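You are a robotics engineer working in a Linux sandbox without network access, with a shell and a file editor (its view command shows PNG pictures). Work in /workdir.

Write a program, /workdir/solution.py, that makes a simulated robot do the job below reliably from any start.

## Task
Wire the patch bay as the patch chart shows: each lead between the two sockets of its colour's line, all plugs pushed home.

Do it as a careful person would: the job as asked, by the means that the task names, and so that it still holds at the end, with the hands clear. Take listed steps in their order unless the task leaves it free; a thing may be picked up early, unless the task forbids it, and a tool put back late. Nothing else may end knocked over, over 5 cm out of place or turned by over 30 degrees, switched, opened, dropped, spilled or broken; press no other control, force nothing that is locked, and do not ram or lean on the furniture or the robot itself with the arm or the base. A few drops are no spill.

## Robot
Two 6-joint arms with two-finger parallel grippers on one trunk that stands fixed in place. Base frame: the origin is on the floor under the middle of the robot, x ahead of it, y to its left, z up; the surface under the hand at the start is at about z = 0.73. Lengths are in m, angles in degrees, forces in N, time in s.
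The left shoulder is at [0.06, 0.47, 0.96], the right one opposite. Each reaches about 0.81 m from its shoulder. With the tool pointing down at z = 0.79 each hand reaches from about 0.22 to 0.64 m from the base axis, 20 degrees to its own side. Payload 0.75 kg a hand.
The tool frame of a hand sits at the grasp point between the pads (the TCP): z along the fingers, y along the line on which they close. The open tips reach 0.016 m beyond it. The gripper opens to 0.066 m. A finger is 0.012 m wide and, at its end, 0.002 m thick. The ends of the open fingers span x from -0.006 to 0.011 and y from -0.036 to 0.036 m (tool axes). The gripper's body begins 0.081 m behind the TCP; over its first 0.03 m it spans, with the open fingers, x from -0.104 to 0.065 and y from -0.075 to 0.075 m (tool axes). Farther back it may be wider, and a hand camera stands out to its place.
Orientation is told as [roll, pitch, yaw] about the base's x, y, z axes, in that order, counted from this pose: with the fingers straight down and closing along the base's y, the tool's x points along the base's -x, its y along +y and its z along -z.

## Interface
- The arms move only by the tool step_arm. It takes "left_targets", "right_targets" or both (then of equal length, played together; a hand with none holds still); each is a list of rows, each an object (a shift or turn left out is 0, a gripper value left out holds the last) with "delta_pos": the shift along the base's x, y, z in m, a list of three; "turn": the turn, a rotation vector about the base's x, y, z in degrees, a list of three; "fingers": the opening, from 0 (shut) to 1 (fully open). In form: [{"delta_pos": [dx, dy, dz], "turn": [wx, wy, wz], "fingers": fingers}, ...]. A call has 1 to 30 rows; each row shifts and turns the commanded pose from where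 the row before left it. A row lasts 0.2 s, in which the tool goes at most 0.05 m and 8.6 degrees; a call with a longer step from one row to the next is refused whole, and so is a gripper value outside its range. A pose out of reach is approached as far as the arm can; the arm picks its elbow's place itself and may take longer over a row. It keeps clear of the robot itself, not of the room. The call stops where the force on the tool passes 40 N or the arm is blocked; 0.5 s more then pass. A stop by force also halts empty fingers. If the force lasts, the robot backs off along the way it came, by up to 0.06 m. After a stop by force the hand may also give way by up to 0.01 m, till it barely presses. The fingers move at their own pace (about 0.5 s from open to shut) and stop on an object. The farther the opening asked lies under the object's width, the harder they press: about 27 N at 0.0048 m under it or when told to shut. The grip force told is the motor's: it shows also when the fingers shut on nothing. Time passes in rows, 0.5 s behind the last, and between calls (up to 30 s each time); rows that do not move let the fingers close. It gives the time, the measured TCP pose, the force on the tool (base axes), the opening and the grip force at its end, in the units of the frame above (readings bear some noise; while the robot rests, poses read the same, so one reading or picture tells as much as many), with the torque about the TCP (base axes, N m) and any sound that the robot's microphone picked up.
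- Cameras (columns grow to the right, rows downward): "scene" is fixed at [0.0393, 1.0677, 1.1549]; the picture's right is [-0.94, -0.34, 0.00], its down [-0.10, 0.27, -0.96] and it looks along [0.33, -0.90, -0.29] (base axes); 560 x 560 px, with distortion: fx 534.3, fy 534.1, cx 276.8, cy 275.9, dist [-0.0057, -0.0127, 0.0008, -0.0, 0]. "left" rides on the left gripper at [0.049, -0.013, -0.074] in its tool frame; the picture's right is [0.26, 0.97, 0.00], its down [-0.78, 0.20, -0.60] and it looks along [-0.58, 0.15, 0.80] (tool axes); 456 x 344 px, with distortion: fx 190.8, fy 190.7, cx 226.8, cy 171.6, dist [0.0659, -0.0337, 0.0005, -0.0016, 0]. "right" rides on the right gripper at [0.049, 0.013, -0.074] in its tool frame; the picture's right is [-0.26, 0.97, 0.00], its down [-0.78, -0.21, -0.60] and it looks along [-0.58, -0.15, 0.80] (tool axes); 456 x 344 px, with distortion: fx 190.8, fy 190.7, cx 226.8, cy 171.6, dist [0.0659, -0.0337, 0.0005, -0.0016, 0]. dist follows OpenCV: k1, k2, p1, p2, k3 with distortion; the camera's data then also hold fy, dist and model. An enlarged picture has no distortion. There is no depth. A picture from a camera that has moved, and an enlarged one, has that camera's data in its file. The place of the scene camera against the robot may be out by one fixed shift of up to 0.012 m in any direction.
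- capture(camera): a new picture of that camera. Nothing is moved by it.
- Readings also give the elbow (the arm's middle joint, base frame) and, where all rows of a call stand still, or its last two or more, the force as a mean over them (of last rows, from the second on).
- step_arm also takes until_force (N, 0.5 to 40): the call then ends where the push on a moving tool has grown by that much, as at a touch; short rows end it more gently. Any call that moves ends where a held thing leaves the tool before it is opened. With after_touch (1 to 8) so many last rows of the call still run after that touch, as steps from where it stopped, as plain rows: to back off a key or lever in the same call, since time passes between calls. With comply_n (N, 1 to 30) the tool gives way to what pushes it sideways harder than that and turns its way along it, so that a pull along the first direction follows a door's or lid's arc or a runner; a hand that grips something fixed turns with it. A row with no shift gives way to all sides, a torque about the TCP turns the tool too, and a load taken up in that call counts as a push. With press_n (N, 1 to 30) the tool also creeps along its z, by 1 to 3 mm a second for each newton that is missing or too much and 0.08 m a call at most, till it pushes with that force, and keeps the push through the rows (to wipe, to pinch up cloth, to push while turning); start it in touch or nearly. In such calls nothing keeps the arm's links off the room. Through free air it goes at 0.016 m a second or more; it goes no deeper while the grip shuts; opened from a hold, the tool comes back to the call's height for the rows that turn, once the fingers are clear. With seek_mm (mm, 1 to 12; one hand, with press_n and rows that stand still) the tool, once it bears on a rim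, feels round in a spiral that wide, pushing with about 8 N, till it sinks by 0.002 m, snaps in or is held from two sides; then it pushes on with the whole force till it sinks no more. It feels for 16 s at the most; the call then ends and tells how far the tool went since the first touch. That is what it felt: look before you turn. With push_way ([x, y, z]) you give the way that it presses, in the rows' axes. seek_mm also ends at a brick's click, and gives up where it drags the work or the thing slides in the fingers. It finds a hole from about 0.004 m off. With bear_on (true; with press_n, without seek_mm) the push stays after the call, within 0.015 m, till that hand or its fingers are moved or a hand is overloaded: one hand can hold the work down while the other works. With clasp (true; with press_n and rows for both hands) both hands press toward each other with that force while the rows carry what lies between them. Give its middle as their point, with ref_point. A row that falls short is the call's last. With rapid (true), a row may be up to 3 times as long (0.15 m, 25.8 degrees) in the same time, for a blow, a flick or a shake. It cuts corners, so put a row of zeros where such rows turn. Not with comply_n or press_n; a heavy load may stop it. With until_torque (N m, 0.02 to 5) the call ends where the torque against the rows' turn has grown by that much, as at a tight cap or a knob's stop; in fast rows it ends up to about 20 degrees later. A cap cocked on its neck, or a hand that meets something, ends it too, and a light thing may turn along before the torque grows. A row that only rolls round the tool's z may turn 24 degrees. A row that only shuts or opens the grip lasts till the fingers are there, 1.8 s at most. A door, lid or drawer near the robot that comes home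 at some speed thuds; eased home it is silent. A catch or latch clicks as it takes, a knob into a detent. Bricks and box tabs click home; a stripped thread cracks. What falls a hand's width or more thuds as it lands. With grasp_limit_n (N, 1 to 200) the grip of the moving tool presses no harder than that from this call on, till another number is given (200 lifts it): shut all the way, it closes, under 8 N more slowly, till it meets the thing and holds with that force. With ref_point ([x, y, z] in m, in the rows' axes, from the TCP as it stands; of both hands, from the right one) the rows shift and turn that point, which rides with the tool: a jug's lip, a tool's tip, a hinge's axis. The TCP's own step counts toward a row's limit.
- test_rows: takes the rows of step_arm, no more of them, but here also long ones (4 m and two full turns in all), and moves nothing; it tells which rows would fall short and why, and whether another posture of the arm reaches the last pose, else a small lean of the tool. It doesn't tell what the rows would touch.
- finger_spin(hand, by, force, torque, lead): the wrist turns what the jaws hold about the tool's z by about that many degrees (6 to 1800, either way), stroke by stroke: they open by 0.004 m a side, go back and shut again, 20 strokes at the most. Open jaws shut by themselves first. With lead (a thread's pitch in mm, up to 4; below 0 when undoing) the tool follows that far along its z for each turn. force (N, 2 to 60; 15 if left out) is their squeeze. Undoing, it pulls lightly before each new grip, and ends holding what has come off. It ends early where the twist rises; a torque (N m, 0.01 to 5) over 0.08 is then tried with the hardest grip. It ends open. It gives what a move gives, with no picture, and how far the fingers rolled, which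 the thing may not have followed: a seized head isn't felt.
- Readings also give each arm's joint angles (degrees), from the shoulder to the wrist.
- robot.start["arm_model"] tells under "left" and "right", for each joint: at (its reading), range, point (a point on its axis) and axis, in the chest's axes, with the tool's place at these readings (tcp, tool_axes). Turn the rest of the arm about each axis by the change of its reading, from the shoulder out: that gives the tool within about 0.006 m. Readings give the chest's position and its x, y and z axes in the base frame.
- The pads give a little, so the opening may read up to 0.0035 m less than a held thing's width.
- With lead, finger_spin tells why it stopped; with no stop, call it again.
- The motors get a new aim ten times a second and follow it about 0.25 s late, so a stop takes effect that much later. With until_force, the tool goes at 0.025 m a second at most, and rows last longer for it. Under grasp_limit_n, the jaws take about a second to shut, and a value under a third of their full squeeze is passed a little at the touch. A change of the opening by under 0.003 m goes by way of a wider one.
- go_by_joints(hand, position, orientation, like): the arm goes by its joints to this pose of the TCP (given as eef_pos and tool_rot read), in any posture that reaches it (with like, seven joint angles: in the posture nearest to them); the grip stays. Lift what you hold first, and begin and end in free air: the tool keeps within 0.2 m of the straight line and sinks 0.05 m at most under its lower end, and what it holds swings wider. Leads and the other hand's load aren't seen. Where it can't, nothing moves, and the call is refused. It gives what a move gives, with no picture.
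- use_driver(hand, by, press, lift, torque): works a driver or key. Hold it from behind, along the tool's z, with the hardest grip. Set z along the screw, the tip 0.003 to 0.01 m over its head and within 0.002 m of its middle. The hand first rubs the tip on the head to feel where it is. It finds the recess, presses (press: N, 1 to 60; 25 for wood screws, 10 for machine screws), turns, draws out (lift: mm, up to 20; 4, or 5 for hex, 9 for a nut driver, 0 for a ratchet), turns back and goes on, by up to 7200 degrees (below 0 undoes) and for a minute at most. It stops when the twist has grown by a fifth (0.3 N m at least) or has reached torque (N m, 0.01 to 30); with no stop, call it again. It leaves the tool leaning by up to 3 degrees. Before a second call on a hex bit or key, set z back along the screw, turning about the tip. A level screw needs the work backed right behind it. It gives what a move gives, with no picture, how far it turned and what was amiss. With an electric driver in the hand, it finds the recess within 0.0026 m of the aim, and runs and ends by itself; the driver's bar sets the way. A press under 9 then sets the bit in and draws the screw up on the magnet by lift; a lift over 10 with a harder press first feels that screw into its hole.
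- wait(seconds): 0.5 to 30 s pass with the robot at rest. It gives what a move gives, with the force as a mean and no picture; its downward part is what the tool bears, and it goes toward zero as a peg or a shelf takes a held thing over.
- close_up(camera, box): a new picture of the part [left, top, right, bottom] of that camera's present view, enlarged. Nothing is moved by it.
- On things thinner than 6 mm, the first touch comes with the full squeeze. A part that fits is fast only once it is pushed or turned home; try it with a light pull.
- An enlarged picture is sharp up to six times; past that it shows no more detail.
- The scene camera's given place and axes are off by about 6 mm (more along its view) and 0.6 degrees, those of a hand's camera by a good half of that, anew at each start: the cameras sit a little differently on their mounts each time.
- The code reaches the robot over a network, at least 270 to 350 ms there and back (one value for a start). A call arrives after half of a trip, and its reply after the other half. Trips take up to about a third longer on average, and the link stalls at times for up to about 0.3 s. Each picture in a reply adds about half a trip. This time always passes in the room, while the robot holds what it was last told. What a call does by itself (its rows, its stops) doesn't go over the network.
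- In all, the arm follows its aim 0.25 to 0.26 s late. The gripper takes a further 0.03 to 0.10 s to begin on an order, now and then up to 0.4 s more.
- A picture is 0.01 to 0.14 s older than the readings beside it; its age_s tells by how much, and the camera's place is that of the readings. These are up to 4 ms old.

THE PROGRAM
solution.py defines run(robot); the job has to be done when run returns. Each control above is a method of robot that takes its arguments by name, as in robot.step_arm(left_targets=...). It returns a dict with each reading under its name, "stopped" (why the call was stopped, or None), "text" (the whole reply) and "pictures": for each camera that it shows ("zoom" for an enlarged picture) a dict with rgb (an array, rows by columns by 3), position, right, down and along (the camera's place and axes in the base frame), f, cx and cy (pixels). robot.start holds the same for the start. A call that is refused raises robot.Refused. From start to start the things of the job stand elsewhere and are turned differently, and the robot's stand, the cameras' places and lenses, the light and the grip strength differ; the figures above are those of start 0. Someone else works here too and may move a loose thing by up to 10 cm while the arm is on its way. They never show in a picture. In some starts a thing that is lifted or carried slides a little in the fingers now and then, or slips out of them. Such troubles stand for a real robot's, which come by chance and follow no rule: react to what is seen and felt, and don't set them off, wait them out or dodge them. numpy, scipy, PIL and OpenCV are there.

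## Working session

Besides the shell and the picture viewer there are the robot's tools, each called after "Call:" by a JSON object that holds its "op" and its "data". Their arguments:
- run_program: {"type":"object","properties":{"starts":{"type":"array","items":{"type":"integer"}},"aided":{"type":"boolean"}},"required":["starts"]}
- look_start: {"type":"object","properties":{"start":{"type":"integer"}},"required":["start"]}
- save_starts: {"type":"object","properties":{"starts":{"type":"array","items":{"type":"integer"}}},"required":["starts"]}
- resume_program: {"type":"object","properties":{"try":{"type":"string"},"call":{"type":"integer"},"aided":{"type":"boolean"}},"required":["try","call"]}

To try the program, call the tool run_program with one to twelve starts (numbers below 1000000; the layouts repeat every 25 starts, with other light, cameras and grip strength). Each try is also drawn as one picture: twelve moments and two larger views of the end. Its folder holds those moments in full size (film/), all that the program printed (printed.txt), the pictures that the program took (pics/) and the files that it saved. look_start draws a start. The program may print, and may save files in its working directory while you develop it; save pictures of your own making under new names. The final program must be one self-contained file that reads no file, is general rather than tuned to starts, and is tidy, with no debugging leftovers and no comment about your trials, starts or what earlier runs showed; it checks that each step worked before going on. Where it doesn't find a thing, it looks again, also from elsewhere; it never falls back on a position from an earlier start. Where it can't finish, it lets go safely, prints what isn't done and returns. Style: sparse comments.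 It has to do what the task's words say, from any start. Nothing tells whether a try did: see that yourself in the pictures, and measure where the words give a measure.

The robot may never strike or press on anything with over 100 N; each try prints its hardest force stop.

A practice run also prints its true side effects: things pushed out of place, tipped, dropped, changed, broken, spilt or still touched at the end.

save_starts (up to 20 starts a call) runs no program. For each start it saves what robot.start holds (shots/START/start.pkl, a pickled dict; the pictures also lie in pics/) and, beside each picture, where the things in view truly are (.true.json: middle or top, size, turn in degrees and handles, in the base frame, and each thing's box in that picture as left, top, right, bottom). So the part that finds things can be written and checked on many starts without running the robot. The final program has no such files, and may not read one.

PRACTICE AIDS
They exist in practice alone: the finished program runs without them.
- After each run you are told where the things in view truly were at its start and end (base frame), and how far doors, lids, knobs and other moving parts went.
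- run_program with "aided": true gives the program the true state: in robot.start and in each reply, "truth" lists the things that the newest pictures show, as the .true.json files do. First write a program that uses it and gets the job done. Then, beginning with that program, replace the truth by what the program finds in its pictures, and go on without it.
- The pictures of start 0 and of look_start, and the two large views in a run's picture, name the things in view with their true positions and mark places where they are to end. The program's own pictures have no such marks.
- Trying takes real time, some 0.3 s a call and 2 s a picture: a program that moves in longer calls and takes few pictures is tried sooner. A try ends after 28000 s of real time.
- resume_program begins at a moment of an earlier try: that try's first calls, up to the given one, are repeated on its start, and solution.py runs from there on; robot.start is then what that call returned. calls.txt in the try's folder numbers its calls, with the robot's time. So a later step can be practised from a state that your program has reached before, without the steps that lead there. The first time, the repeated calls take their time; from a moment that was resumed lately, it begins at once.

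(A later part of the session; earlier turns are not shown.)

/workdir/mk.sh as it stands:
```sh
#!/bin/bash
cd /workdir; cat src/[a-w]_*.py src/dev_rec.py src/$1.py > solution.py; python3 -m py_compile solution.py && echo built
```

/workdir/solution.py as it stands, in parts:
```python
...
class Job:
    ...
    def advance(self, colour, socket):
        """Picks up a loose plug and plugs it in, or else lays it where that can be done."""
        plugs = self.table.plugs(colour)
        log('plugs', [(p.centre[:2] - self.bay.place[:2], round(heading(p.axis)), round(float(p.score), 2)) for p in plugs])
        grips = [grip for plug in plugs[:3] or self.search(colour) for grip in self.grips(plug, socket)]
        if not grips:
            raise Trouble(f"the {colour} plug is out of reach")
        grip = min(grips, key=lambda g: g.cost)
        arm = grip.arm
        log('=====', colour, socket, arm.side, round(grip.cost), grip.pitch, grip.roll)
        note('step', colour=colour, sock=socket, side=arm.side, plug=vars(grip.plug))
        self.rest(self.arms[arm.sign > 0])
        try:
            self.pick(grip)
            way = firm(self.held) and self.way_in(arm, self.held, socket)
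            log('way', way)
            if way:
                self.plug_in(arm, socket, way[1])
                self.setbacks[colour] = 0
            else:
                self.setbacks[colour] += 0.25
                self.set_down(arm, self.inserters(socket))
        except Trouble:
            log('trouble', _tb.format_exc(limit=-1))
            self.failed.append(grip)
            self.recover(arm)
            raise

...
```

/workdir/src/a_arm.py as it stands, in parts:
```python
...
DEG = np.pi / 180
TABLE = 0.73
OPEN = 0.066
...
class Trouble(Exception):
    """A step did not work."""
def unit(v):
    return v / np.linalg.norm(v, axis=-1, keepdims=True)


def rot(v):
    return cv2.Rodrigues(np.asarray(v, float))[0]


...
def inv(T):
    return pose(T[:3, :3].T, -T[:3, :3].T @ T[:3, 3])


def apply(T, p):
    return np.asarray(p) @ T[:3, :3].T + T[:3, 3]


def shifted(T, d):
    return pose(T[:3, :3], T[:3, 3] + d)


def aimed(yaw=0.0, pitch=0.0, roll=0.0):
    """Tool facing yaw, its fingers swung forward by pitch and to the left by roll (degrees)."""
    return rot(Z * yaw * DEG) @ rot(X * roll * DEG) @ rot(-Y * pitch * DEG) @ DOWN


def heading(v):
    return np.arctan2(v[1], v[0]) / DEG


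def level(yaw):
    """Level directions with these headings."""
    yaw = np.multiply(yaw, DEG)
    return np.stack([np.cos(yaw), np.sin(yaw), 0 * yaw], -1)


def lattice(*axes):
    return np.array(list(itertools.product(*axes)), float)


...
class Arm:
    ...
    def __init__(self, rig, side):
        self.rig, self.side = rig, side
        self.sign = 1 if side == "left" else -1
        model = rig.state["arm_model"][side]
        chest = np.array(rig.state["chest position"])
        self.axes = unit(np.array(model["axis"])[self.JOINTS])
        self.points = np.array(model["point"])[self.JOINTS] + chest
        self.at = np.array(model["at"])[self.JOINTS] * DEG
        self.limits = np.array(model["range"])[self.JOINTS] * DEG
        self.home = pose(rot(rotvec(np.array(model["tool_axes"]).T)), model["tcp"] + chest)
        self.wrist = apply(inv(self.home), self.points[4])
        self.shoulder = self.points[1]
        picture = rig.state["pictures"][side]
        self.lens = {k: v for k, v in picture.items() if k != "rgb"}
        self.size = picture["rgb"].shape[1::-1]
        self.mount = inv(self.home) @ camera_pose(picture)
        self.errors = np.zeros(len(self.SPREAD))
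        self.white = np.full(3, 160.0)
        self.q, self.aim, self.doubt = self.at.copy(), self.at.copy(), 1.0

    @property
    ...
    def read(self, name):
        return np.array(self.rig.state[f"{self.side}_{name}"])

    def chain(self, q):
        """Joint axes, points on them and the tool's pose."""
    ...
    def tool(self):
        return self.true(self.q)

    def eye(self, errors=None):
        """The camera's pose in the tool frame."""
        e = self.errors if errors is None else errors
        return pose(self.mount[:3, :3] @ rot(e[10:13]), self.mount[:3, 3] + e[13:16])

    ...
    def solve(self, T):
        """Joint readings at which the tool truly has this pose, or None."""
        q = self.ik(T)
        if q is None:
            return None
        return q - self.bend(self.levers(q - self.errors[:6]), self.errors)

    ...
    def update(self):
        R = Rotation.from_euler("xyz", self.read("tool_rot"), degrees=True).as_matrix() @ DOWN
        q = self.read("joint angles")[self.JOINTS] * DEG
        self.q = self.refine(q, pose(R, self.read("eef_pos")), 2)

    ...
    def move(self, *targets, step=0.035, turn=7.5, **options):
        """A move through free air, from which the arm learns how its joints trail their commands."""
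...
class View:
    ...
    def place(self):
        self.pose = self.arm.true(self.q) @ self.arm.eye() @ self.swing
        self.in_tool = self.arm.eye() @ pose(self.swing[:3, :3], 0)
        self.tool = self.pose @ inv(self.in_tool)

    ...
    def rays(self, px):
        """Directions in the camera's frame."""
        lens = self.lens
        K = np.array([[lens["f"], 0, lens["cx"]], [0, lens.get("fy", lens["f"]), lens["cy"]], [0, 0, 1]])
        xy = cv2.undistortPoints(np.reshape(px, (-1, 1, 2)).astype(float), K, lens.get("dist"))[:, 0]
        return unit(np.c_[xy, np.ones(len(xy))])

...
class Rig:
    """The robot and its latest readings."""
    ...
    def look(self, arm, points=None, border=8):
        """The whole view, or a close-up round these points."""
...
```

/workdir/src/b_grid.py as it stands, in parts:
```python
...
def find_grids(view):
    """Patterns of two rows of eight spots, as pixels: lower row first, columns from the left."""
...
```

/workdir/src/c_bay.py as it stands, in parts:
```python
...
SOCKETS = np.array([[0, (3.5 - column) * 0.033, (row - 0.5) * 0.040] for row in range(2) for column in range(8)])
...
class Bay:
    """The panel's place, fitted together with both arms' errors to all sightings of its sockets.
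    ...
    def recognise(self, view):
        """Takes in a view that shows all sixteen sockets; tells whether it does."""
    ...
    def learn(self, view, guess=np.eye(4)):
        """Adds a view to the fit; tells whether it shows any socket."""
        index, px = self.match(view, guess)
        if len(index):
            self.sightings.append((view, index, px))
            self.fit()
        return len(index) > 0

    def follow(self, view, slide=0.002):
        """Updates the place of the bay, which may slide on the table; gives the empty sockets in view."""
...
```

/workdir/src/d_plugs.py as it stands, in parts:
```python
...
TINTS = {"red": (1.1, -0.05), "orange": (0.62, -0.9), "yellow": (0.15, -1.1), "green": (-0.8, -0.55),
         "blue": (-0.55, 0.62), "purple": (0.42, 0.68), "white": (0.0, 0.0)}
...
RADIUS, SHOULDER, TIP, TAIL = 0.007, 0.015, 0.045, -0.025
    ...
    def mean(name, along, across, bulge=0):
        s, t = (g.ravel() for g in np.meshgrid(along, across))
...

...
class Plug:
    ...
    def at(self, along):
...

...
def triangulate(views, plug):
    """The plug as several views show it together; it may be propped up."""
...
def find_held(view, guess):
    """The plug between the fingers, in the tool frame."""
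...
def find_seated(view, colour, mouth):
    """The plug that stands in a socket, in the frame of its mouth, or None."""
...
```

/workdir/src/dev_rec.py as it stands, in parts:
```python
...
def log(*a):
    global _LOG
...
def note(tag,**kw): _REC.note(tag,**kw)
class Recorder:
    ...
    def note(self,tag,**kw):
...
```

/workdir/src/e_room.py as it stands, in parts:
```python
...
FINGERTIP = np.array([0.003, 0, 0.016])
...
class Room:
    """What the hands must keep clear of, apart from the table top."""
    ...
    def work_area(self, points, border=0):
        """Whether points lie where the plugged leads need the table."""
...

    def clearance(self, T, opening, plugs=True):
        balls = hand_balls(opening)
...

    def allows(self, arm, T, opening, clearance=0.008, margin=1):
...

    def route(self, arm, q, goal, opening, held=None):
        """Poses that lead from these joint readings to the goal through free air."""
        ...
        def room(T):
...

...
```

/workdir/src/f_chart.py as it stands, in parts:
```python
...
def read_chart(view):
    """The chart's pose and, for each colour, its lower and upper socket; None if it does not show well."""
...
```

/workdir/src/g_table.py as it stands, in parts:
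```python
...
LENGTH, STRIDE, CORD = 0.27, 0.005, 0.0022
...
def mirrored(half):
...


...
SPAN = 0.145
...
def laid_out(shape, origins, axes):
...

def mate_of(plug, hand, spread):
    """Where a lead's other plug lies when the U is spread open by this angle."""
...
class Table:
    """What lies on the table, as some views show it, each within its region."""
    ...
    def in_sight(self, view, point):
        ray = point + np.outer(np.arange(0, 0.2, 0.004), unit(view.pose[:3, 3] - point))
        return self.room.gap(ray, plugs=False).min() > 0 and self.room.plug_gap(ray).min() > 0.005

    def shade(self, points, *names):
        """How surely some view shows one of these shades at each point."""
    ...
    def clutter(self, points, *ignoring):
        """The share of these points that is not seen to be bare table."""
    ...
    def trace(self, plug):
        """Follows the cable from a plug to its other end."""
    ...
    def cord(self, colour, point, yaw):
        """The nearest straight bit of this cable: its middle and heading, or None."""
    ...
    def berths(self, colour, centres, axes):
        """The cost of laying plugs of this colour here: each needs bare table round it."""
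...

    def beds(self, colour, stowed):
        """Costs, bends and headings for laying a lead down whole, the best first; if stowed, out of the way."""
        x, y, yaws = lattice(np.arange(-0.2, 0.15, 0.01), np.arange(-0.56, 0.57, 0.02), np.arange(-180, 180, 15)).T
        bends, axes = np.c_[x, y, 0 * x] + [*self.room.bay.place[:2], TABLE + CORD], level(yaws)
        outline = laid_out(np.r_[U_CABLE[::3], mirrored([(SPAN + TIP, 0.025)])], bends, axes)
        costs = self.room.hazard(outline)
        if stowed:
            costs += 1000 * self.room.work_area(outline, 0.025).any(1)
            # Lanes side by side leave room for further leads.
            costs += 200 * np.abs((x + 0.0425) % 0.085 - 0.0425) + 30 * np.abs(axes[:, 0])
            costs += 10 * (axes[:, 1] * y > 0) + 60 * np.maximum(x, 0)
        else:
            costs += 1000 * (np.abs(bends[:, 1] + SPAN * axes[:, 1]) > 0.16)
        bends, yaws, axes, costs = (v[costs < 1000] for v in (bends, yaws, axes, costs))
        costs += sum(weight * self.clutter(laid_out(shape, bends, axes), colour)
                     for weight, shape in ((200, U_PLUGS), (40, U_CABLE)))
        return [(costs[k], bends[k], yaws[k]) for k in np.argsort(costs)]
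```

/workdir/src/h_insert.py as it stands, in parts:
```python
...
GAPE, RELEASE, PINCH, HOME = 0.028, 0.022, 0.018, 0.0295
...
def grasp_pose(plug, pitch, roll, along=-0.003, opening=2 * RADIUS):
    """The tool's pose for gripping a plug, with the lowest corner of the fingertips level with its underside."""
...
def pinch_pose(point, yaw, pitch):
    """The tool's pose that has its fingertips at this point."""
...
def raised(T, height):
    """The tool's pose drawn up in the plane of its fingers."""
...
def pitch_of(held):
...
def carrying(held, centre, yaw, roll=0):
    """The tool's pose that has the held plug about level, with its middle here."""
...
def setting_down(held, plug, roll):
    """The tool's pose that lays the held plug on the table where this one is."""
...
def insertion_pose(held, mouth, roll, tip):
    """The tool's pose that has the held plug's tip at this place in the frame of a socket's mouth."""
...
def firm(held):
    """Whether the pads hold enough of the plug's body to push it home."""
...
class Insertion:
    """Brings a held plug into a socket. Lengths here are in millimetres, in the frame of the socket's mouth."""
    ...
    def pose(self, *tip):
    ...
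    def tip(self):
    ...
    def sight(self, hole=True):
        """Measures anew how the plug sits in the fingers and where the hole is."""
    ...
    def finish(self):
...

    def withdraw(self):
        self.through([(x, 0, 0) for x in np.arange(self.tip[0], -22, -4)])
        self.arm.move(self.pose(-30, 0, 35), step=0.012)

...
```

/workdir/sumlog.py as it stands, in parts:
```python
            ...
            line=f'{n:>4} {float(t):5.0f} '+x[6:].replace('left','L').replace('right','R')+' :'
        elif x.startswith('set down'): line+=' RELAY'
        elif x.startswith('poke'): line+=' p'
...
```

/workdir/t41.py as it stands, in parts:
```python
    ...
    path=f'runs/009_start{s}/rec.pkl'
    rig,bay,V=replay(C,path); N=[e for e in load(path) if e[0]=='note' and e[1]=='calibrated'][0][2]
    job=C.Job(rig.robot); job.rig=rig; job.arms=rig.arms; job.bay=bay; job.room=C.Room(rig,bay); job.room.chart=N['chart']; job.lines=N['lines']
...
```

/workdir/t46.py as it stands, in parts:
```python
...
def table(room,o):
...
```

View /workdir/v/a.png

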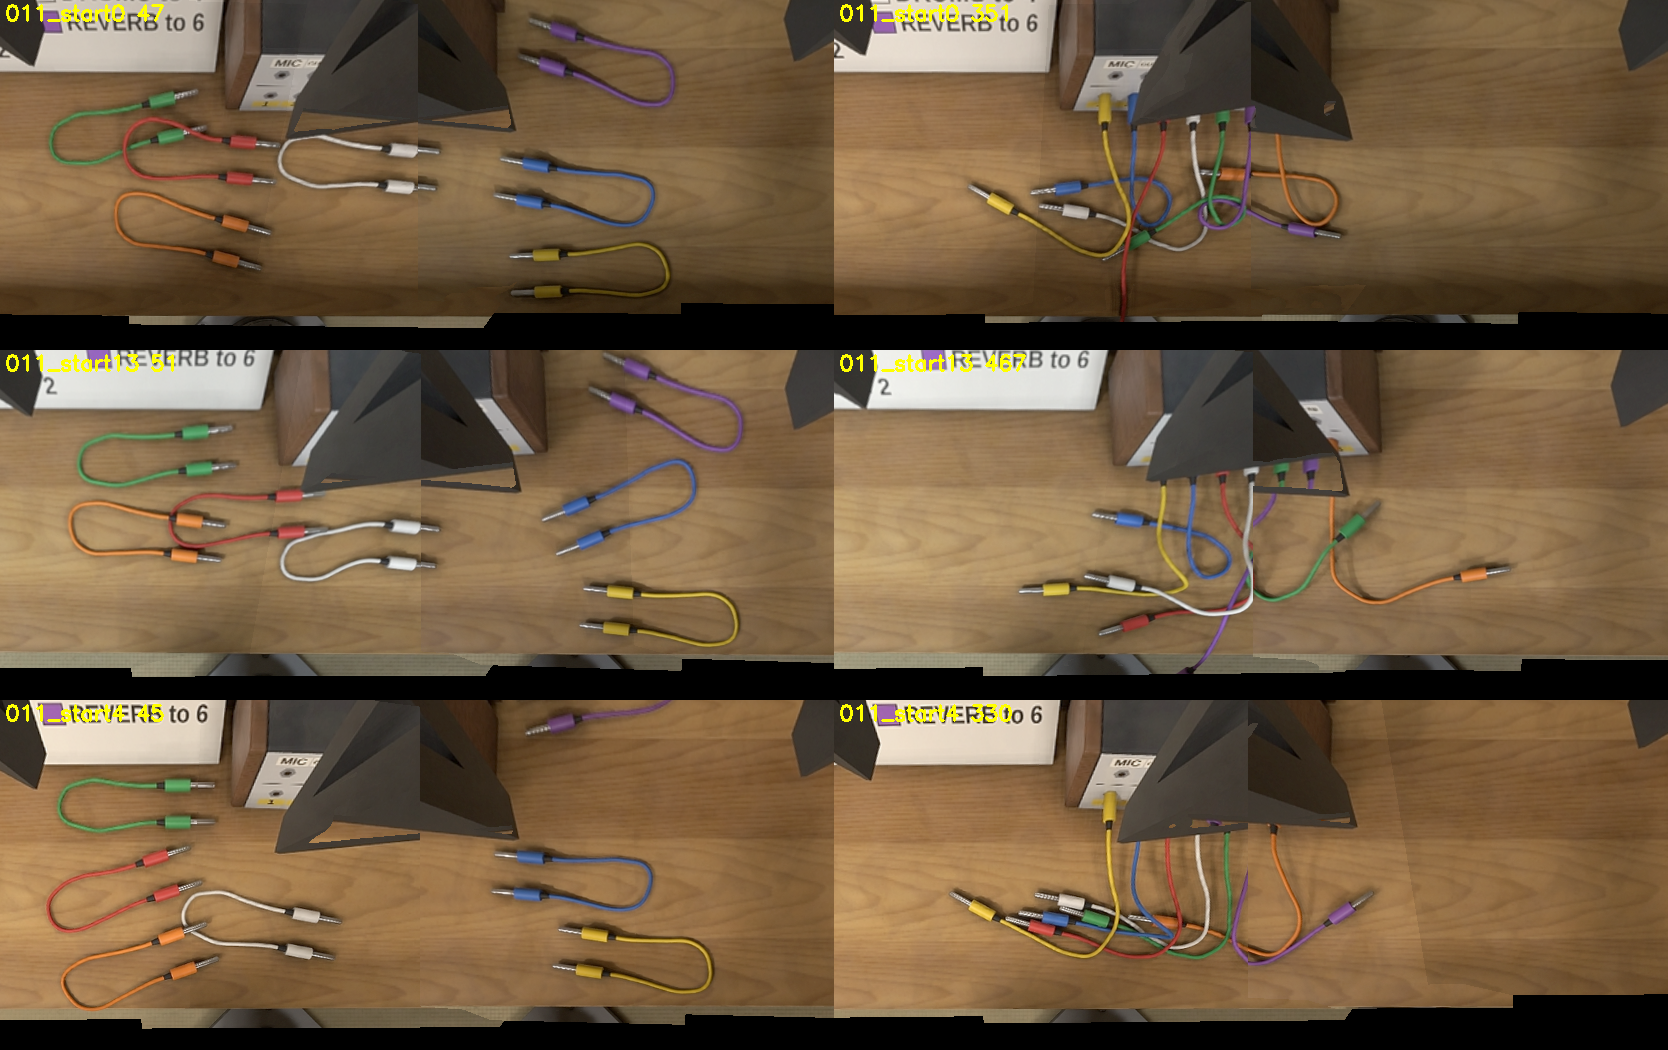

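```bash
cd /workdir && cat > src/i_job.py <<'EOF'


# ---------------------------------------------------------------- the hands

# A free lead hangs this far behind and below the middle of its held plug.
DROOP, DROP = 0.078, 0.31
# The way of a hand that lays a lead down by its bend: distances from the bend's place, and heights.
LAYING = [(0.17, 0.27), (0.17, 0.22), (0.15, 0.175), (0.09, 0.14), (0.04, 0.085), (0.01, 0.03), (0, 0.006)]
Grip = collections.namedtuple("Grip", "cost arm plug pitch roll direct")
Pinch = collections.namedtuple("Pinch", "cost arm run point tangent flip pitch")


def sighting(arm, R, target, distance):
    """The tool's pose, turned as R, that has the target in the free part of its camera's view."""
    return pose(R, target - R @ apply(arm.eye(), distance * np.array([0, -0.42, 0.91])))


def nominal_hold(colour, pitch=22):
    plug = Plug(colour, np.zeros(3), X, 1)
    return plug.moved(inv(grasp_pose(plug, pitch, 0)))


def flanks(centre, axis, along, across):
    """Points on both sides of a plug or cable."""
    return laid_out(mirrored(lattice(np.arange(*along, 0.001), np.arange(*across, 0.001))), centre[None], axis[None])[0]


def footprints(plug, along, gape):
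    """Points of the table that the fingers sweep as they close on a plug."""
    return flanks(plug.centre - 0.003 * Z, plug.axis, (along - 0.006, along + 0.0091), (0.009, gape / 2 + 0.0045))


class Hands:
    """Looking, gripping, carrying and plugging in."""

    def __init__(self, robot):
        self.rig = Rig(robot)
        self.arms = self.rig.arms
        self.bay = Bay(self.rig)
        self.room = Room(self.rig, self.bay)
        self.table, self.home = None, set()

    def can(self, arm, T, opening=RELEASE, clearance=0.015, margin=3):
        return arm.sign * T[1, 3] > -0.12 and self.room.allows(arm, T, opening, clearance, margin)

    def travel(self, arm, *goals, fingers=None, step=0.035):
        other = self.arms[arm.sign > 0]
        if any(arm.sign * (T[1, 3] - other.tool[1, 3]) < 0.28 for T in goals):
            self.rest(other, 0.42 * other.sign)
        way, q = [], arm.q
        for goal in goals:
            way += self.room.route(arm, q, goal, max(arm.opening, fingers or 0), arm.held)
            q = arm.solve(goal)
        if arm.move(*way, fingers=fingers, step=step)["stopped"]:
            raise Trouble(f"the {arm.side} hand was stopped on its way")

    def rest(self, arm, y=None):
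        """Brings a hand to its lookout over the table."""
        x, middle = self.bay.place[:2]
        T = pose(aimed(-15 * arm.sign), [x - 0.16, y or middle + 0.3 * arm.sign, 1.1])
        if np.linalg.norm(arm.tool[:3, 3] - T[:3, 3]) > 0.03:
            self.travel(arm, T, step=0.045)
        if arm.opening < 0.06:
            arm.grip(OPEN)

    def withdraw(self):
        for arm in sorted(self.arms, key=lambda arm: arm.sign * (arm.tool[1, 3] - self.bay.place[1])):
            self.rest(arm)

    def find_bay(self, arm):
        for yaw, pitch, y in ((0, 48, 0.05), (-12, 44, 0.05), (12, 50, 0.05), (0, 54, 0.0), (0, 40, 0.1),
                              (-20, 50, 0.15), (20, 45, 0.0)):
            arm.move(pose(aimed(yaw * arm.sign, pitch), [0.3, y * arm.sign, 0.92]), fingers=OPEN)
            note('find')
            if self.bay.recognise(self.rig.look(arm)):
                return
        raise Trouble("the patch bay was not found")

    def calibrate(self, arm):
        """Looks at the sockets in many postures, to learn how the arm's readings err."""
        s = arm.sign
        for yaw, pitch, roll, distance, y in ((0, 50, 0, 0.19, 0.03), (20, 45, 0, 0.18, 0.08), (0, 45, 22, 0.18, 0.09),
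                                              (0, 68, 0, 0.18, 0.05), (0, 45, -25, 0.18, 0.03),
                                              (-35, 50, 0, 0.2, 0.0), (-55, 35, 0, 0.22, 0.03),
                                              (-20, 25, 0, 0.19, 0.05), (0, 22, -15, 0.19, 0.03)):
            T = sighting(arm, aimed(yaw * s, pitch, roll * s), apply(self.bay.pose, [0, y * s, 0]), distance)
            if self.room.allows(arm, T, OPEN, 0.02, 0):
                self.travel(arm, T)
                note('cal')
                self.bay.learn(self.rig.look(arm, apply(self.bay.pose, [[0, y * s + d, 0] for d in (-0.09, 0.09)])))

    def study_chart(self, arm):
        for yaw, pitch, y in ((0, 66, 0.38), (0, 58, 0.38), (12, 66, 0.38), (-12, 62, 0.4), (0, 74, 0.34)):
            self.travel(arm, pose(aimed(yaw, pitch), [0.33, self.bay.place[1] + y, 0.98]))
            note('chart')
            whole = self.rig.look(arm)
            for grid in find_grids(whole):
                corners = whole.pose[:3, 3] + whole.rays(grid) @ whole.pose[:3, :3].T
                found = read_chart(self.rig.look(arm, corners, 16))
                if found:
                    self.room.chart, lines = found
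                    return lines
        raise Trouble("the patch chart could not be read")

    def get_bearings(self):
        """Finds the bay and reads the chart."""
        left, right = self.arms
        for arm in self.arms:
            arm.move(pose(aimed(0, 20), [0.3, 0.36 * arm.sign, 0.97]))
        self.find_bay(right)
        self.calibrate(right)
        self.rest(right, -0.42)
        self.find_bay(left)
        self.calibrate(left)
        return self.study_chart(left)

    def overlook(self):
        self.withdraw()
        views = []
        for arm, ys in itertools.product(self.arms, ((-0.06, 0.29), (0.21, 0.58))):
            region = lattice((-0.26, 0.17), np.multiply(ys, arm.sign), [0]) + [*self.bay.place[:2], TABLE]
            note('over', place=self.bay.place, filled=dict(self.room.filled))
            views.append((self.rig.look(arm, region, 0), region))
        self.table = Table(self.room, views)

    def search(self, near=None):
        """Adds views of the table from nearer and from other sides, one by one."""
        looks = [(arm, aimed(yaw * arm.sign, pitch), np.r_[self.bay.place[:2] + [x, y * arm.sign], TABLE])
                 for arm in self.arms for yaw, pitch, x, y in (
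                     (-15, 0, -0.12, 0.1), (-15, -10, -0.2, 0.1), (-70, 20, -0.12, 0.15), (-15, 25, -0.02, 0.15),
                     (-15, 15, 0.06, 0.28), (-15, 0, -0.12, 0.3), (-15, -10, -0.2, 0.35), (-15, 0, -0.1, 0.48))]
        if near is not None:
            looks = sorted(looks, key=lambda look: np.linalg.norm(look[2] - near))[:4]
        for arm, R, target in looks:
            T = sighting(arm, R, target, 0.28)
            if self.can(arm, T, OPEN, 0.02, 1):
                self.travel(arm, T)
                region = target + lattice((-0.12, 0.12), (-0.17, 0.17), [0])
                note('search')
                self.table = Table(self.room, self.table.views + [(self.rig.look(arm, region), region)])
                yield

    def way_in(self, arm, held, socket):
        """The cost and the roll of the best way for this hand to push the held plug home, or None."""
        ways, mouth = [], self.bay.mouth(socket)
        for roll in (0, -10, 10, -20, 20):
            T = insertion_pose(held, mouth, roll, HOME * X)
            margin = arm.margin(T)
            if margin > 4 and self.room.clearance(T, RELEASE, plugs=False) > 0.001:
                ways.append((abs(roll) + 15 - min(margin, 15), roll))
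                if margin > 15:
                    break
        return min(ways, default=None)

    def handy(self, plug, arms):
        """Whether one of these hands can grip the plug well, even if it lies a little askew."""
        askew = [Plug(plug.colour, plug.centre, rot(turn * DEG * Z) @ plug.axis, 1) for turn in (15, -15)]
        return any(all(any(self.can(arm, grasp_pose(p, 22, roll), GAPE, 0.015, 6) for roll in (0, -10, 10))
                       for p in askew) for arm in arms)

    def pinches(self, cable, runs, best):
        """Ways to pinch a cable at these distances from its plug, the best first."""
        found = []
        for run in runs:
            bit = cable.path[round(run / STRIDE) - 2:][:5]
            point, tangent = bit[2], heading(bit[4] - bit[0])
            cost = (60 * self.table.clutter(flanks(point, level(tangent), (-0.008, 0.009), (0.006, 0.014)))
                    + 40 * (1 - self.table.shade(bit, cable.colour).mean()) + 400 * abs(run - best))
            for arm, flip, pitch in itertools.product(self.arms, (0, 180), (0, 15, -15, 30)):
                G = pinch_pose(point, tangent + flip, pitch)
                if point[0] > self.bay.place[0] - 0.228 and all(self.can(arm, T, PINCH, 0.008) for T in (G, raised(G, 0.04))):
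                    found.append(Pinch(cost + 0.3 * abs(pitch), arm, run, point, tangent, flip, pitch))
        return sorted(found, key=lambda pinch: pinch.cost)

    def pinch_up(self, colour, pinch, deeper):
        arm, yaw = pinch.arm, pinch.tangent + pinch.flip
        self.travel(arm, raised(pinch_pose(pinch.point, yaw, pinch.pitch), 0.04), fingers=PINCH)
        note('cord', colour=colour, point=pinch.point, yaw=yaw)
        view = self.rig.look(arm, pinch.point + lattice((-0.03, 0.03), (-0.03, 0.03), [0]))
        found = Table(self.room, [(view, None)]).cord(colour, pinch.point, yaw)
        if found is None:
            raise Trouble(f"the {colour} cable is not where it was")
        G = pinch_pose(np.r_[found[0][:2], TABLE - 0.002 - deeper], found[1], pinch.pitch)
        arm.move(raised(G, 0.02), G, step=0.01)
        log('pinch down', (arm.tool - G)[:3, 3] * 1000 @ G[:3, :3], arm.read('force'))
        self.shut(arm)
        log('pinched', (arm.tool - G)[2, 3] * 1000, arm.opening)
        arm.move(raised(G, 0.02), step=0.01)
        log('pinch up', arm.opening)
        note('pinched', colour=colour), self.rig.look(arm, apply(arm.tool, FINGERTIP + lattice((-0.03, 0.03), (-0.03, 0.03), [0])))
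        if not 0.0008 < arm.opening < 0.0055:
            raise Trouble(f"the fingers did not close well on the {colour} cable")

    def shut(self, arm):
        if arm.grip(0)["stopped"]:
            arm.move(raised(arm.tool, 0.002))
            arm.grip(0)

    def let_go(self, arm):
        arm.held = None
        arm.grip(RELEASE)
        arm.move(raised(arm.tool, 0.03), step=0.015)

    def approach(self, grip):
        """Looks at the plug from beside and from above; gives it as it lies, and the table round it."""
        arm, plug, views = grip.arm, grip.plug, []
        for offsets in (((0.07, 0.035), (0.07, -0.035), (0.04, 0.035), (0.04, -0.035)), ((0.045, 0),)):
            G = grasp_pose(plug, grip.pitch, grip.roll)
            poses = [shifted(raised(G, height), aside * G[:3, 1]) for height, aside in offsets]
            T = next((T for T in poses if self.room.allows(arm, T, GAPE, 0.012)), raised(G, 0.03))
            self.travel(arm, T, fingers=GAPE)
            note('hover', colour=plug.colour, plug=vars(plug))
            views.append(self.rig.look(arm, plug.at(np.array([-0.055, 0.065])), 25))
            near = Table(self.room, [(views[-1], plug.centre + [[-0.045], [0.045]])])
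            seen = min(near.plugs(plug.colour), key=lambda p: np.linalg.norm(p.centre - plug.centre), default=None)
            if seen is None or np.linalg.norm(seen.centre - plug.centre) > 0.025:
                raise Trouble(f"the {plug.colour} plug is not where it was")
            log('hover', (seen.centre - plug.centre) * 1000, round(heading(seen.axis) - heading(plug.axis), 1), round(seen.score, 2))
            plug = seen
        propped = triangulate(views, plug)
        log('triangulated', (propped.centre - plug.centre) * 1000, round(np.arcsin(propped.axis[2]) / DEG, 1), round(propped.score, 2))
        return propped if propped.centre[2] > plug.centre[2] + 0.008 else plug, near

    def pick(self, grip):
        arm, pitch, roll = grip.arm, grip.pitch, grip.roll
        plug, near = self.approach(grip)
        cost, along, gape = min((near.clutter(footprints(plug, along, gape)) + 4 * abs(along + 0.003) - 4 * gape, along, gape)
                                for along in (-0.003, -0.007, 0.001) for gape in (GAPE, RELEASE))
        covered = near.clutter(flanks(plug.centre, plug.axis, (0.018, TIP), (0.006, 0.008))) > 0.1
        G = grasp_pose(plug, pitch, roll, along)
        log('finger room', round(cost, 2), along, gape, 'covered' * int(covered))
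        if not self.room.allows(arm, G, gape, 0.001, 0):
            raise Trouble(f"the {plug.colour} plug cannot be gripped that way")
        arm.move(raised(G, 0.02), grasp_pose(plug, pitch, roll, along, gape), step=0.01, fingers=gape)
        if roll or arm.tool[2, 3] > G[2, 3] + 0.001:
            arm.move(G, fingers=0.018)
        log('down', (arm.tool - G)[:3, 3] * 1000 @ G[:3, :3], (arm.tool - G)[2, 3] * 1000)
        self.shut(arm)
        log('shut', (arm.tool - G)[2, 3] * 1000, arm.opening)
        if not 0.008 < arm.opening < 0.0145:
            note('badgrip', colour=plug.colour), self.rig.look(arm, plug.at(np.array([-0.04, 0.05])), 25)
            raise Trouble(f"the fingers did not close well on the {plug.colour} plug")
        arm.held = guess = plug.moved(inv(arm.tool))
        guess.centre[1], guess.axis = 0, unit(guess.axis * [1, 0, 1])
        # A pin that lies under a cable is drawn out backwards.
        way = [shifted(raised(G, up), -back * plug.axis) for up, back in ((0.007, 0), (0.008, 0.03), (0.03, 0.035))]
        if not covered or not all(self.room.allows(arm, T, RELEASE, 0.002, 0) for T in way):
            way = [raised(G, 0.03)]
        arm.move(*way, step=0.012)
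        note('lifted', colour=plug.colour, held=vars(guess))
        held = find_held(self.rig.look(arm, apply(arm.tool, guess.at(np.array([-0.035, 0.055]))), 10), guess)
        log('lifted', round(held.score, 2), held.centre * 1000, round(pitch_of(held), 1), arm.opening, firm(held))
        if arm.opening < 0.008 or held.score < 0.5:
            arm.move(G, step=0.015)
            arm.held = None
            raise Trouble(f"the {plug.colour} plug is not in the fingers")
        arm.held = held

    def carry(self, arm, goal):
        """Lifts the held plug over the other cables and brings it to the goal."""
        height = max(goal[2, 3] + 0.01, TABLE + min(0.11, 0.04 + np.linalg.norm((goal - arm.tool)[:2, 3])))
        way = [shifted(T, (height - T[2, 3]) * Z) for T in (arm.tool, goal)]
        self.travel(arm, *[T for T in way if self.can(arm, T)], goal, step=0.025)

    def over_middle(self, T):
        """This pose, shifted to where a lead that hangs from the hand is clear of the bay and the table's edge."""
        x = T[0, 3] - self.bay.place[0]
        return shifted(T, (np.clip(x, -0.15, -0.08) - x) * X)

    def check(self, arm, colour, socket, snapped):
        """Looks at a socket from above and notes whether a plug is in it and home; gives the depth of its tip."""
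        panel = apply(self.bay.mouth(socket), lattice([0], (-0.14, 0.14), (-0.02, 0.02)))
        note('panel', colour=colour, sock=socket)
        empty = socket in self.bay.follow(self.rig.look(arm, panel), 0.002 if snapped else 0.006)
        mouth = self.bay.mouth(socket)
        note('after', colour=colour, sock=socket, place=self.bay.place)
        plug = find_seated(self.rig.look(arm, apply(mouth, [-0.06 * X, 0.02 * Z]), 20), colour, mouth)
        self.room.filled[socket] = colour
        self.home.discard(socket)
        if plug is None and empty:
            del self.room.filled[socket]
            raise Trouble(f"the {colour} plug is not in its socket")
        depth = plug.at(TIP)[0] if plug else HOME - 0.005 * (not snapped)
        if depth > HOME - 0.0025:
            self.home.add(socket)
        return depth

    def drive(self, insertion, action):
        """Runs an insertion and lets go of the plug, or else draws it out again."""
        arm = insertion.arm
        try:
            action()
        except Trouble:
            log('drive', _tb.format_exc(limit=-1))
            arm.held = insertion.held
            if insertion.jammed or insertion.tip[0] < 10 or arm.opening < 0.004:
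                self.room.filled.pop(insertion.socket, None)
                insertion.withdraw()
                raise
        self.let_go(arm)
        arm.move(shifted(raised(arm.tool, 0.03), -0.035 * self.bay.pose[:3, 0]), step=0.02, fingers=OPEN)

    def secure(self, arm, colour, socket, roll, snapped):
        """Checks that a plug is home; grips it again and pushes if it is not."""
        for attempt in range(3):
            depth = self.check(arm, colour, socket, snapped)
            if socket in self.home:
                return
            if attempt < 2:
                insertion = Insertion(arm, self.bay, nominal_hold(colour), socket, roll)
                T = insertion.pose(1000 * depth, 0, 0)
                self.travel(arm, raised(T, 0.04), fingers=RELEASE)
                arm.move(T, step=0.008)
                self.shut(arm)
                self.drive(insertion, insertion.resume)
                snapped = insertion.snapped
        raise Trouble(f"the {colour} plug is not home")
EOF
cat > src/j_job.py <<'EOF'


# ---------------------------------------------------------------- the job

class Job(Hands):
    """Fills the lower row from the outside in, then the upper row in the reverse order.

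    Meanwhile each lead's loose plug waits on the side of its upper socket, fanned out so that it lies free,
    and the leads that are not yet due lie out of the way.
    """

    STEPS, PATIENCE = 90, 9

    def __init__(self, robot):
        super().__init__(robot)
        self.lines, self.sides, self.spreads, self.order = {}, {}, {}, []
        self.laid, self.failed = [], []
        self.setbacks, self.chores = collections.Counter(), collections.Counter()

    def plan(self, lines):
        self.lines = lines
        self.sides = {colour: np.sign(SOCKETS[upper, 1]) for colour, (_, upper) in lines.items()}
        depths = {colour: round(-self.sides[colour] * SOCKETS[lower, 1], 3) for colour, (lower, _) in lines.items()}
        self.order = sorted(lines, key=lambda colour: (depths[colour], self.sides[colour]))
        self.spreads = dict.fromkeys(lines, 58)
        for side in (1, -1):
            outer = [colour for colour in self.order if self.sides[colour] == side and depths[colour] < 0]
            self.spreads.update(zip(outer, np.linspace(25, 75, len(outer))))
        note('calibrated', errors=[a.errors for a in self.arms], place=self.bay.place, white=[a.white for a in self.arms], chart=self.room.chart, lines=self.lines)

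    def seated(self, colour, socket):
        return Plug(colour, (HOME - TIP) * X, X, 1).moved(self.bay.mouth(socket))

    def anchor(self, colour):
        """The lead's plugged end, or None."""
        return next((self.seated(colour, socket) for socket in self.lines[colour] if socket in self.room.filled), None)

    def due(self, colour):
        return next(socket for socket in self.lines[colour] if socket not in self.room.filled)

    def berth(self, colour):
        """Where the lead's loose plug is to wait."""
        return mate_of(self.seated(colour, self.lines[colour][0]), self.sides[colour], self.spreads[colour])

    def hanging(self, arm, held):
        """The tool's poses that hang the other plug over its berth and let its tip touch down, or None."""
        spot = self.berth(held.colour).at(TIP + 0.03)
        ahead = heading(self.seated(held.colour, self.lines[held.colour][0]).at(-0.07) - spot)
        for nearer, turn in itertools.product((0, 0.03), (0, 25, -25, 50, -50)):
            centre = spot + nearer * level(ahead) + DROOP * level(ahead + turn)
            poses = [carrying(held, centre + (DROP + rise) * Z, ahead + turn) for rise in (0.045, -0.015)]
            if all(self.can(arm, T) for T in poses):
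                return poses
        return None

    def takers(self, colour):
        """The hands that can plug this lead into the socket that is due."""
        held = nominal_hold(colour)
        arms = [arm for arm in self.arms if self.way_in(arm, held, self.due(colour))]
        return [arm for arm in arms if self.anchor(colour) or self.hanging(arm, held)] or arms

    def failures(self, plug):
        return [grip for grip in self.failed
                if grip.plug.colour == plug.colour and np.linalg.norm(grip.plug.centre - plug.centre) < 0.02]

    def loose(self, colour):
        """The lead's loose plugs; looks again from elsewhere if need be."""
        anchor = self.anchor(colour)
        near = anchor and self.table.trace(anchor).path[-1]
        for _ in itertools.chain([None], self.search(near)):
            plugs = self.table.plugs(colour)[:3]
            log('plugs', colour, [(p.centre[:2] - self.bay.place[:2], round(heading(p.axis)), round(float(p.score), 2)) for p in plugs])
            if any(len(self.failures(plug)) < 2 for plug in plugs):
                break
        return plugs

    def cable(self, colour):
        return max(map(self.table.trace, self.table.plugs(colour)[:2]), key=lambda cable: cable.score, default=None)

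    def grips(self, plug):
        takers, failures = self.takers(plug.colour), self.failures(plug)
        crowding = 40 * self.table.clutter(footprints(plug, -0.003, GAPE), plug.colour) + 60 * (0.85 - plug.score)
        for arm, pitch in itertools.product(self.arms, (22, 15, 30, 0, -15)):
            way = arm in takers and pitch > 0 and self.way_in(arm, nominal_hold(None, pitch), self.due(plug.colour))
            for roll in (0, -10, 10, -20, 20, -30, 30):
                G = grasp_pose(plug, pitch, roll)
                if self.can(arm, G, GAPE, 0.004, 2) and self.can(arm, raised(G, 0.03), GAPE, 0.004, 1):
                    direct = bool(way) and abs(roll) < 25
                    cost = (crowding + 0.7 * abs(roll) + 0.5 * abs(pitch - 22) + max(12 - arm.margin(G), 0)
                            + 500 * max(0.025 - self.room.clearance(G, GAPE), 0) + (way[0] / 2 if direct else 60)
                            + sum(20 + 20 * (g.arm is arm and (g.pitch, g.roll) == (pitch, roll)) for g in failures))
                    yield Grip(cost, arm, plug, pitch, roll, direct)

    def best_grip(self, plugs):
        return min((grip for plug in plugs for grip in self.grips(plug)), key=lambda grip: grip.cost, default=None)

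    # ---- moving leads

    def moved(self, colour):
        self.failed = [grip for grip in self.failed if grip.plug.colour != colour]
        self.laid = [other for other in self.laid if other != colour] + [colour] * bool(self.anchor(colour))

    def is_ready(self, colour, takers, bend, yaw):
        """Whether a lead laid down so can be gripped by the plug that turns it to its side."""
        centre = bend + SPAN * level(yaw) - 0.022 * self.sides[colour] * level(yaw + 90) + (RADIUS - CORD) * Z
        return self.handy(Plug(colour, centre, level(yaw), 1), takers)

    def in_reach(self, colour, takers, bend, yaw):
        return any(self.can(arm, pinch_pose(bend, yaw + turn, pitch), PINCH, 0.015, 8)
                   for arm in takers for turn in (90, -90) for pitch in (0, 15))

    def shift(self, cable, places, suits, weight):
        """Carries a free lead by its bend to a bed in one of these places, best one that suits its takers."""
        colour, takers, ends = cable.colour, self.takers(cable.colour), cable.path[[0, -1]].mean(0)
        beds = sorted(sum((self.table.beds(colour, place) for place in places), []), key=lambda bed: bed[0])
        penalty = functools.cache(lambda k: weight * (not suits(colour, takers, *beds[k][1:])))
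        best, tried = (200, None, None), set()
        for pinch in self.pinches(cable, LENGTH / 2 + np.arange(-0.03, 0.031, 0.01), LENGTH / 2):
            if (pinch.arm, pinch.flip, pinch.pitch) in tried:
                continue
            tried.add((pinch.arm, pinch.flip, pinch.pitch))
            turn = pinch.flip - 90 * np.sign((ends - pinch.point) @ level(pinch.tangent + 90))
            for k, (cost, bend, yaw) in enumerate(beds):
                if pinch.cost + cost >= best[0]:
                    break
                if pinch.arm.sign * bend[1] > -0.12 and pinch.cost + cost + penalty(k) < best[0]:
                    way = [pinch_pose(bend + d * level(yaw) + z * Z, yaw + turn, pinch.pitch) for d, z in LAYING]
                    if all(self.can(pinch.arm, T, PINCH) for T in way[::-3]):
                        best = pinch.cost + cost + penalty(k), pinch, way
                        chosen = cost, penalty(k), bend - self.bay.place[:3], yaw  # dev
        _, pinch, way = best
        if pinch is None:
            raise Trouble(f"the {colour} lead cannot be moved")
        arm, R = pinch.arm, aimed(pinch.tangent + pinch.flip, pinch.pitch)
        log('=====', colour, 'shift', places, arm.side, round(pinch.cost), pinch.flip, pinch.pitch, chosen)
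        note('shift', colour=colour, path=cable.path, bend=chosen[2] + self.bay.place[:3], yaw=chosen[3])
        self.pinch_up(colour, pinch, 0.002 * min(self.setbacks[colour] + self.chores[colour, "miss"], 2))
        lift = [pose(R, pinch.point + share * (ends - pinch.point) + z * Z) for share, z in ((0.3, 0.1), (1, 0.2), (1.3, 0.29))]
        high = [self.over_middle(lift[-1]), self.over_middle(way[0])]
        self.travel(arm, *[T for T in lift[:-1] + high + way[:-1] if self.can(arm, T, PINCH)], step=0.025)
        arm.move(way[-1], step=0.012)
        self.let_go(arm)
        self.moved(colour)

    def tug(self, colour):
        """Draws a plugged lead by its cable onto the open table."""
        anchor, side = self.anchor(colour), self.sides[colour]
        for pinch in self.pinches(self.table.trace(anchor), np.arange(0.11, 0.245, 0.01), 0.22)[:40]:
            for bearing, tangent in itertools.product((125, 145), (80, 110, 50, 140)):
                spot = anchor.at(TAIL) + 0.68 * pinch.run * level(side * bearing)
                T = pinch_pose(np.r_[spot[:2], TABLE + 0.008], side * tangent + pinch.flip, pinch.pitch)
                if all(self.can(pinch.arm, raised(T, height), PINCH) for height in (0, 0.07)):
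                    log('=====', colour, 'tug', pinch.arm.side, round(pinch.cost), pinch.run, pinch.flip, pinch.pitch, bearing, tangent)
                    self.pinch_up(colour, pinch, 0.002 * (self.setbacks[colour] % 3 // 1))
                    self.carry(pinch.arm, raised(T, 0.07))
                    pinch.arm.move(T, step=0.012)
                    self.let_go(pinch.arm)
                    return self.moved(colour)
        raise Trouble(f"the {colour} lead is out of reach")

    def set_down(self, arm, takers):
        """Lays the held plug on bare table where its cable leaves it be and one of these hands can grip it well."""
        colour, now = arm.held.colour, arm.held.moved(arm.tool)
        x, y, yaws = lattice(np.arange(-0.19, -0.05, 0.01), np.arange(-0.45, 0.46, 0.01), np.arange(-180, 180, 15)).T
        centres, axes = np.c_[x, y, 0 * x] + [*self.bay.place[:2], TABLE + RADIUS], level(yaws)

        def off(plug):
            return np.linalg.norm(centres - plug.centre, axis=1) + 0.04 * np.linalg.norm(axes - plug.axis, axis=1)

        anchor = self.anchor(colour)
        costs = 100 * off(now)
        if anchor:
            costs = 300 * np.min([off(mate_of(anchor, hand, spread)) + 0.04 * (hand != self.sides[colour])
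                                  for hand in (1, -1) for spread in range(15, 91, 15)], 0)
            costs += (600 if self.pending()[0] == 0 else 100) * off(self.berth(colour))
            costs += 1000 * (np.linalg.norm(centres - 0.06 * axes - anchor.at(TAIL), axis=1) > 0.2)
        costs += 1000 * (arm.sign * centres[:, 1] < -0.12)
        costs += 1000 * np.all([taker.sign * centres[:, 1] < -0.08 for taker in takers], 0)
        near = np.argsort(costs)[:2500]
        centres, axes, costs = centres[near], axes[near], costs[near] + self.table.berths(colour, centres[near], axes[near])
        for k in np.argsort(costs)[:min(600, (costs < 1000).sum())]:
            spot = Plug(colour, centres[k], axes[k], 1)
            poses = (setting_down(arm.held, spot, roll) for roll in (0, -10, 10))
            T = next((T for T in poses if self.can(arm, T) and self.can(arm, raised(T, 0.045), margin=1)), None)
            if T is not None and self.handy(spot, takers):
                log('set down', round(costs[k]), spot.centre - self.bay.place[:3], round(heading(spot.axis)))
                note('landing', mate=vars(spot))
                self.carry(arm, raised(T, 0.045))
                arm.move(T, step=0.012)
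                self.let_go(arm)
                return self.moved(colour)
        raise Trouble(f"there is no room to lay the {colour} plug down")

    def plug_in(self, arm, roll):
        colour, socket = arm.held.colour, self.due(arm.held.colour)
        insertion = Insertion(arm, self.bay, arm.held, socket, roll)
        goal = insertion.pose(-30, 0, 35)
        hanging = not self.anchor(colour) and self.hanging(arm, arm.held)
        if hanging:
            note('landing', mate=vars(self.berth(colour)))
            now = arm.held.moved(arm.tool)
            lift = self.over_middle(carrying(arm.held, [*now.centre[:2], TABLE + DROP + 0.03], heading(now.axis)))
            self.travel(arm, *[lift] * bool(self.can(arm, lift)), hanging[0], step=0.03)
            self.travel(arm, hanging[1], goal, step=0.025)
        else:
            self.carry(arm, goal)
        self.drive(insertion, insertion.run)
        try:
            self.secure(arm, colour, socket, roll, insertion.snapped)
        finally:
            self.moved(colour)
        self.setbacks[colour] = 0

    def take(self, grip, plug_in=True):
        """Picks up a loose plug and plugs it in, or else lays it where that can be done."""
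        arm, colour = grip.arm, grip.plug.colour
        log('=====', colour, self.due(colour) if plug_in else 'fan', arm.side, round(grip.cost), grip.pitch, grip.roll)
        note('step', colour=colour, sock=self.due(colour), side=arm.side, plug=vars(grip.plug))
        self.failed.append(grip)
        self.pick(grip)
        way = plug_in and firm(arm.held) and self.way_in(arm, arm.held, self.due(colour))
        log('way', way)
        if way:
            self.plug_in(arm, way[1])
        else:
            self.setbacks[colour] += 0.5 * plug_in
            self.set_down(arm, self.takers(colour))

    # ---- deciding

    def start_lead(self, colour):
        """Plugs a free lead in by the plug that turns it to its side, or lays it ready for that."""
        plugs = self.loose(colour)
        if not plugs:
            raise Trouble(f"the {colour} lead was not found")
        proper = [plug for plug in plugs if self.table.trace(plug).hand == self.sides[colour]]
        grip = self.best_grip(proper)
        log('proper', len(proper), grip and (grip.arm.side, round(grip.cost), grip.direct))
        if not (grip and grip.direct and grip.cost < 50):
            self.chores[colour, "ready"] += 1
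            if self.chores[colour, "ready"] % 4:
                return self.shift(self.cable(colour), ("aside", "middle"), self.is_ready, 80)
            grip = grip or self.best_grip(plugs)
        if grip is None:
            raise Trouble(f"the {colour} lead is out of reach")
        self.take(grip)

    def finish_lead(self, colour, plug_in=True):
        grip = self.best_grip(self.loose(colour))
        if grip and grip.cost < 110 and len(self.failures(grip.plug)) < 3:
            return self.take(grip, plug_in)
        self.setbacks[colour] += 0.5
        try:
            self.tug(colour)
        finally:
            self.failed = [g for g in self.failed if g.plug.colour != colour]

    def astray(self, colour):
        """Whether a lead's loose plug lies far from its berth, or in the way of the next one."""
        offs = [plug.centre - self.berth(colour).centre for plug in self.table.plugs(colour)]
        log('berth', colour, [off[:2] * 1000 for off in offs])
        return not any(off[0] > -0.025 and np.linalg.norm(off) < 0.06 for off in offs)

    def tidy(self, later):
        """Does one thing that clears the way for the lower row; tells whether there was any."""

        def allowed(*chore):
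            self.chores[chore] += 1
            return self.chores[chore] <= 3

        def turn(cable):
            covered = self.table.shade(cable.path, *(set(TINTS) - {cable.colour})).sum()
            return 0.1 * covered - np.abs(cable.path[:, 1] - self.bay.place[1]).max()

        if later and self.laid and self.astray(self.laid[-1]) and allowed(self.laid[-1], "fan"):
            self.finish_lead(self.laid[-1], plug_in=False)
            return True
        cables = sorted(filter(None, [self.cable(colour) for colour in later if not self.anchor(colour)]), key=turn)
        for cable in cables:
            path = cable.path
            tips = path[[0, -1]] + (TIP - TAIL) * unit(path[[0, -1]] - path[[2, -3]])
            if self.room.work_area(np.r_[path, tips]).any() and allowed(cable.colour, "stow"):
                self.shift(cable, ("aside",), self.is_ready, 25)
                return True
        # Leads change sides while the middle of the table is still bare.
        for cable in cables * (len(self.laid) == 3):
            across = all(arm.sign * cable.path[:, 1].mean() < -0.1 for arm in self.takers(cable.colour))
            if across and allowed(cable.colour, "pass"):
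                self.shift(cable, ("middle",), self.in_reach, 80)
                return True
        return False

    def pending(self):
        """The row that is due, and its leads, the most pressing first."""
        for row, order in enumerate((self.order, self.laid[::-1])):
            leads = [colour for colour in order
                     if self.lines[colour][row] not in self.room.filled and self.setbacks[colour] < self.PATIENCE]
            if leads:
                return row, sorted(leads, key=lambda colour: leads.index(colour) + 0.3 * self.setbacks[colour])
        return None, []

    def inspect(self, sockets):
        """Looks again at plugs that may have come loose."""
        self.rig.sounds.clear()
        for socket in sockets:
            colour = self.room.filled[socket]
            ways = {arm: self.way_in(arm, nominal_hold(colour), socket) for arm in self.arms}
            for arm in sorted(filter(ways.get, ways), key=ways.get)[:1]:
                with self.safely():
                    T = insertion_pose(nominal_hold(colour), self.bay.mouth(socket), ways[arm][1], -0.005 * X)
                    self.travel(arm, raised(T, 0.06), fingers=OPEN)
                    self.secure(arm, colour, socket, ways[arm][1], socket in self.home)

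    @contextlib.contextmanager
    def safely(self, colour=None):
        """Counts a failed step against its lead and frees the hands."""
        try:
            yield
        except (Trouble, self.rig.robot.Refused):
            log('TROUBLE', _tb.format_exc(limit=-1).strip().split('\n')[-1])
            self.setbacks[colour] += 1
            for arm in self.arms:
                self.recover(arm)

    def recover(self, arm):
        with contextlib.suppress(Trouble):
            if arm.held is not None and arm.opening > 0.008:
                self.set_down(arm, self.arms)
        with contextlib.suppress(Trouble):
            if 0.0008 < arm.opening < 0.015 and arm.tool[2, 3] > TABLE + 0.06:
                self.travel(arm, self.over_middle(shifted(arm.tool, (TABLE + 0.06 - arm.tool[2, 3]) * Z)), step=0.02)
        with contextlib.suppress(Trouble):
            if arm.opening < 0.015 or arm.tool[2, 3] < TABLE + 0.03:
                self.let_go(arm)
        arm.held = None

    def wire(self):
        for _ in range(self.STEPS):
            if "pop" in self.rig.sounds:
                self.inspect(sorted(self.room.filled))
            row, leads = self.pending()
            if not leads:
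                break
            if _REC.t > LIMIT: break  # dev
            tidied = True
            with self.safely():
                self.overlook()
                tidied = row == 0 and self.tidy(leads[1:])
            if not tidied:
                with self.safely(leads[0]):
                    (self.finish_lead if self.anchor(leads[0]) else self.start_lead)(leads[0])
        self.inspect(sorted(set(self.room.filled) - self.home))
EOF
python3 - <<'EOF'
import re
p='/workdir/src/a_arm.py'; s=open(p).read()
s=s.replace("self.q, self.aim, self.doubt = self.at.copy(), self.at.copy(), 1.0","self.q, self.aim, self.doubt = self.at.copy(), self.at.copy(), 1.0\n        self.held = None"); open(p,'w').write(s)
p='/workdir/src/g_table.py'; s=open(p).read()
s=s.replace("ray = point + np.outer(np.arange(0, 0.2, 0.004), unit(view.pose[:3, 3] - point))","ray = np.linspace(point, view.pose[:3, 3], 100)")
s=s.replace('''def beds(self, colour, stowed):
        """Costs, bends and headings for laying a lead down whole, the best first; if stowed, out of the way."""''','''def beds(self, colour, place):
        """Costs, bends and headings for laying a lead down whole, "aside" or in the "middle"."""''').replace("if stowed:",'if place == "aside":').replace("return [(costs[k], bends[k], yaws[k]) for k in np.argsort(costs)]","return list(zip(costs, bends, yaws))")
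open(p,'w').write(s)
p='/workdir/src/h_insert.py'; s=open(p).read()
s=s.replace('''    def withdraw(self):''','''    def resume(self):
        self.sight(hole=False)
        self.finish()

    def withdraw(self):''')
open(p,'w').write(s)
EOF
cat > src/x_full.py <<'EOF'
np.set_printoptions(precision=3,suppress=True,linewidth=250)
LIMIT=1700
def run(robot):
    robot=Recorder(robot)
    try: run2(robot)
    except Exception: log(_tb.format_exc()); raise
def run2(robot):
    job=Job(robot)
    job.plan(job.get_bearings())
    job.wire()
    job.overlook()
    log('HOME',sorted(job.home),'setbacks',dict(job.setbacks))
    print('home',len(job.home))
EOF
./mk.sh x_full
```

```text
built
```

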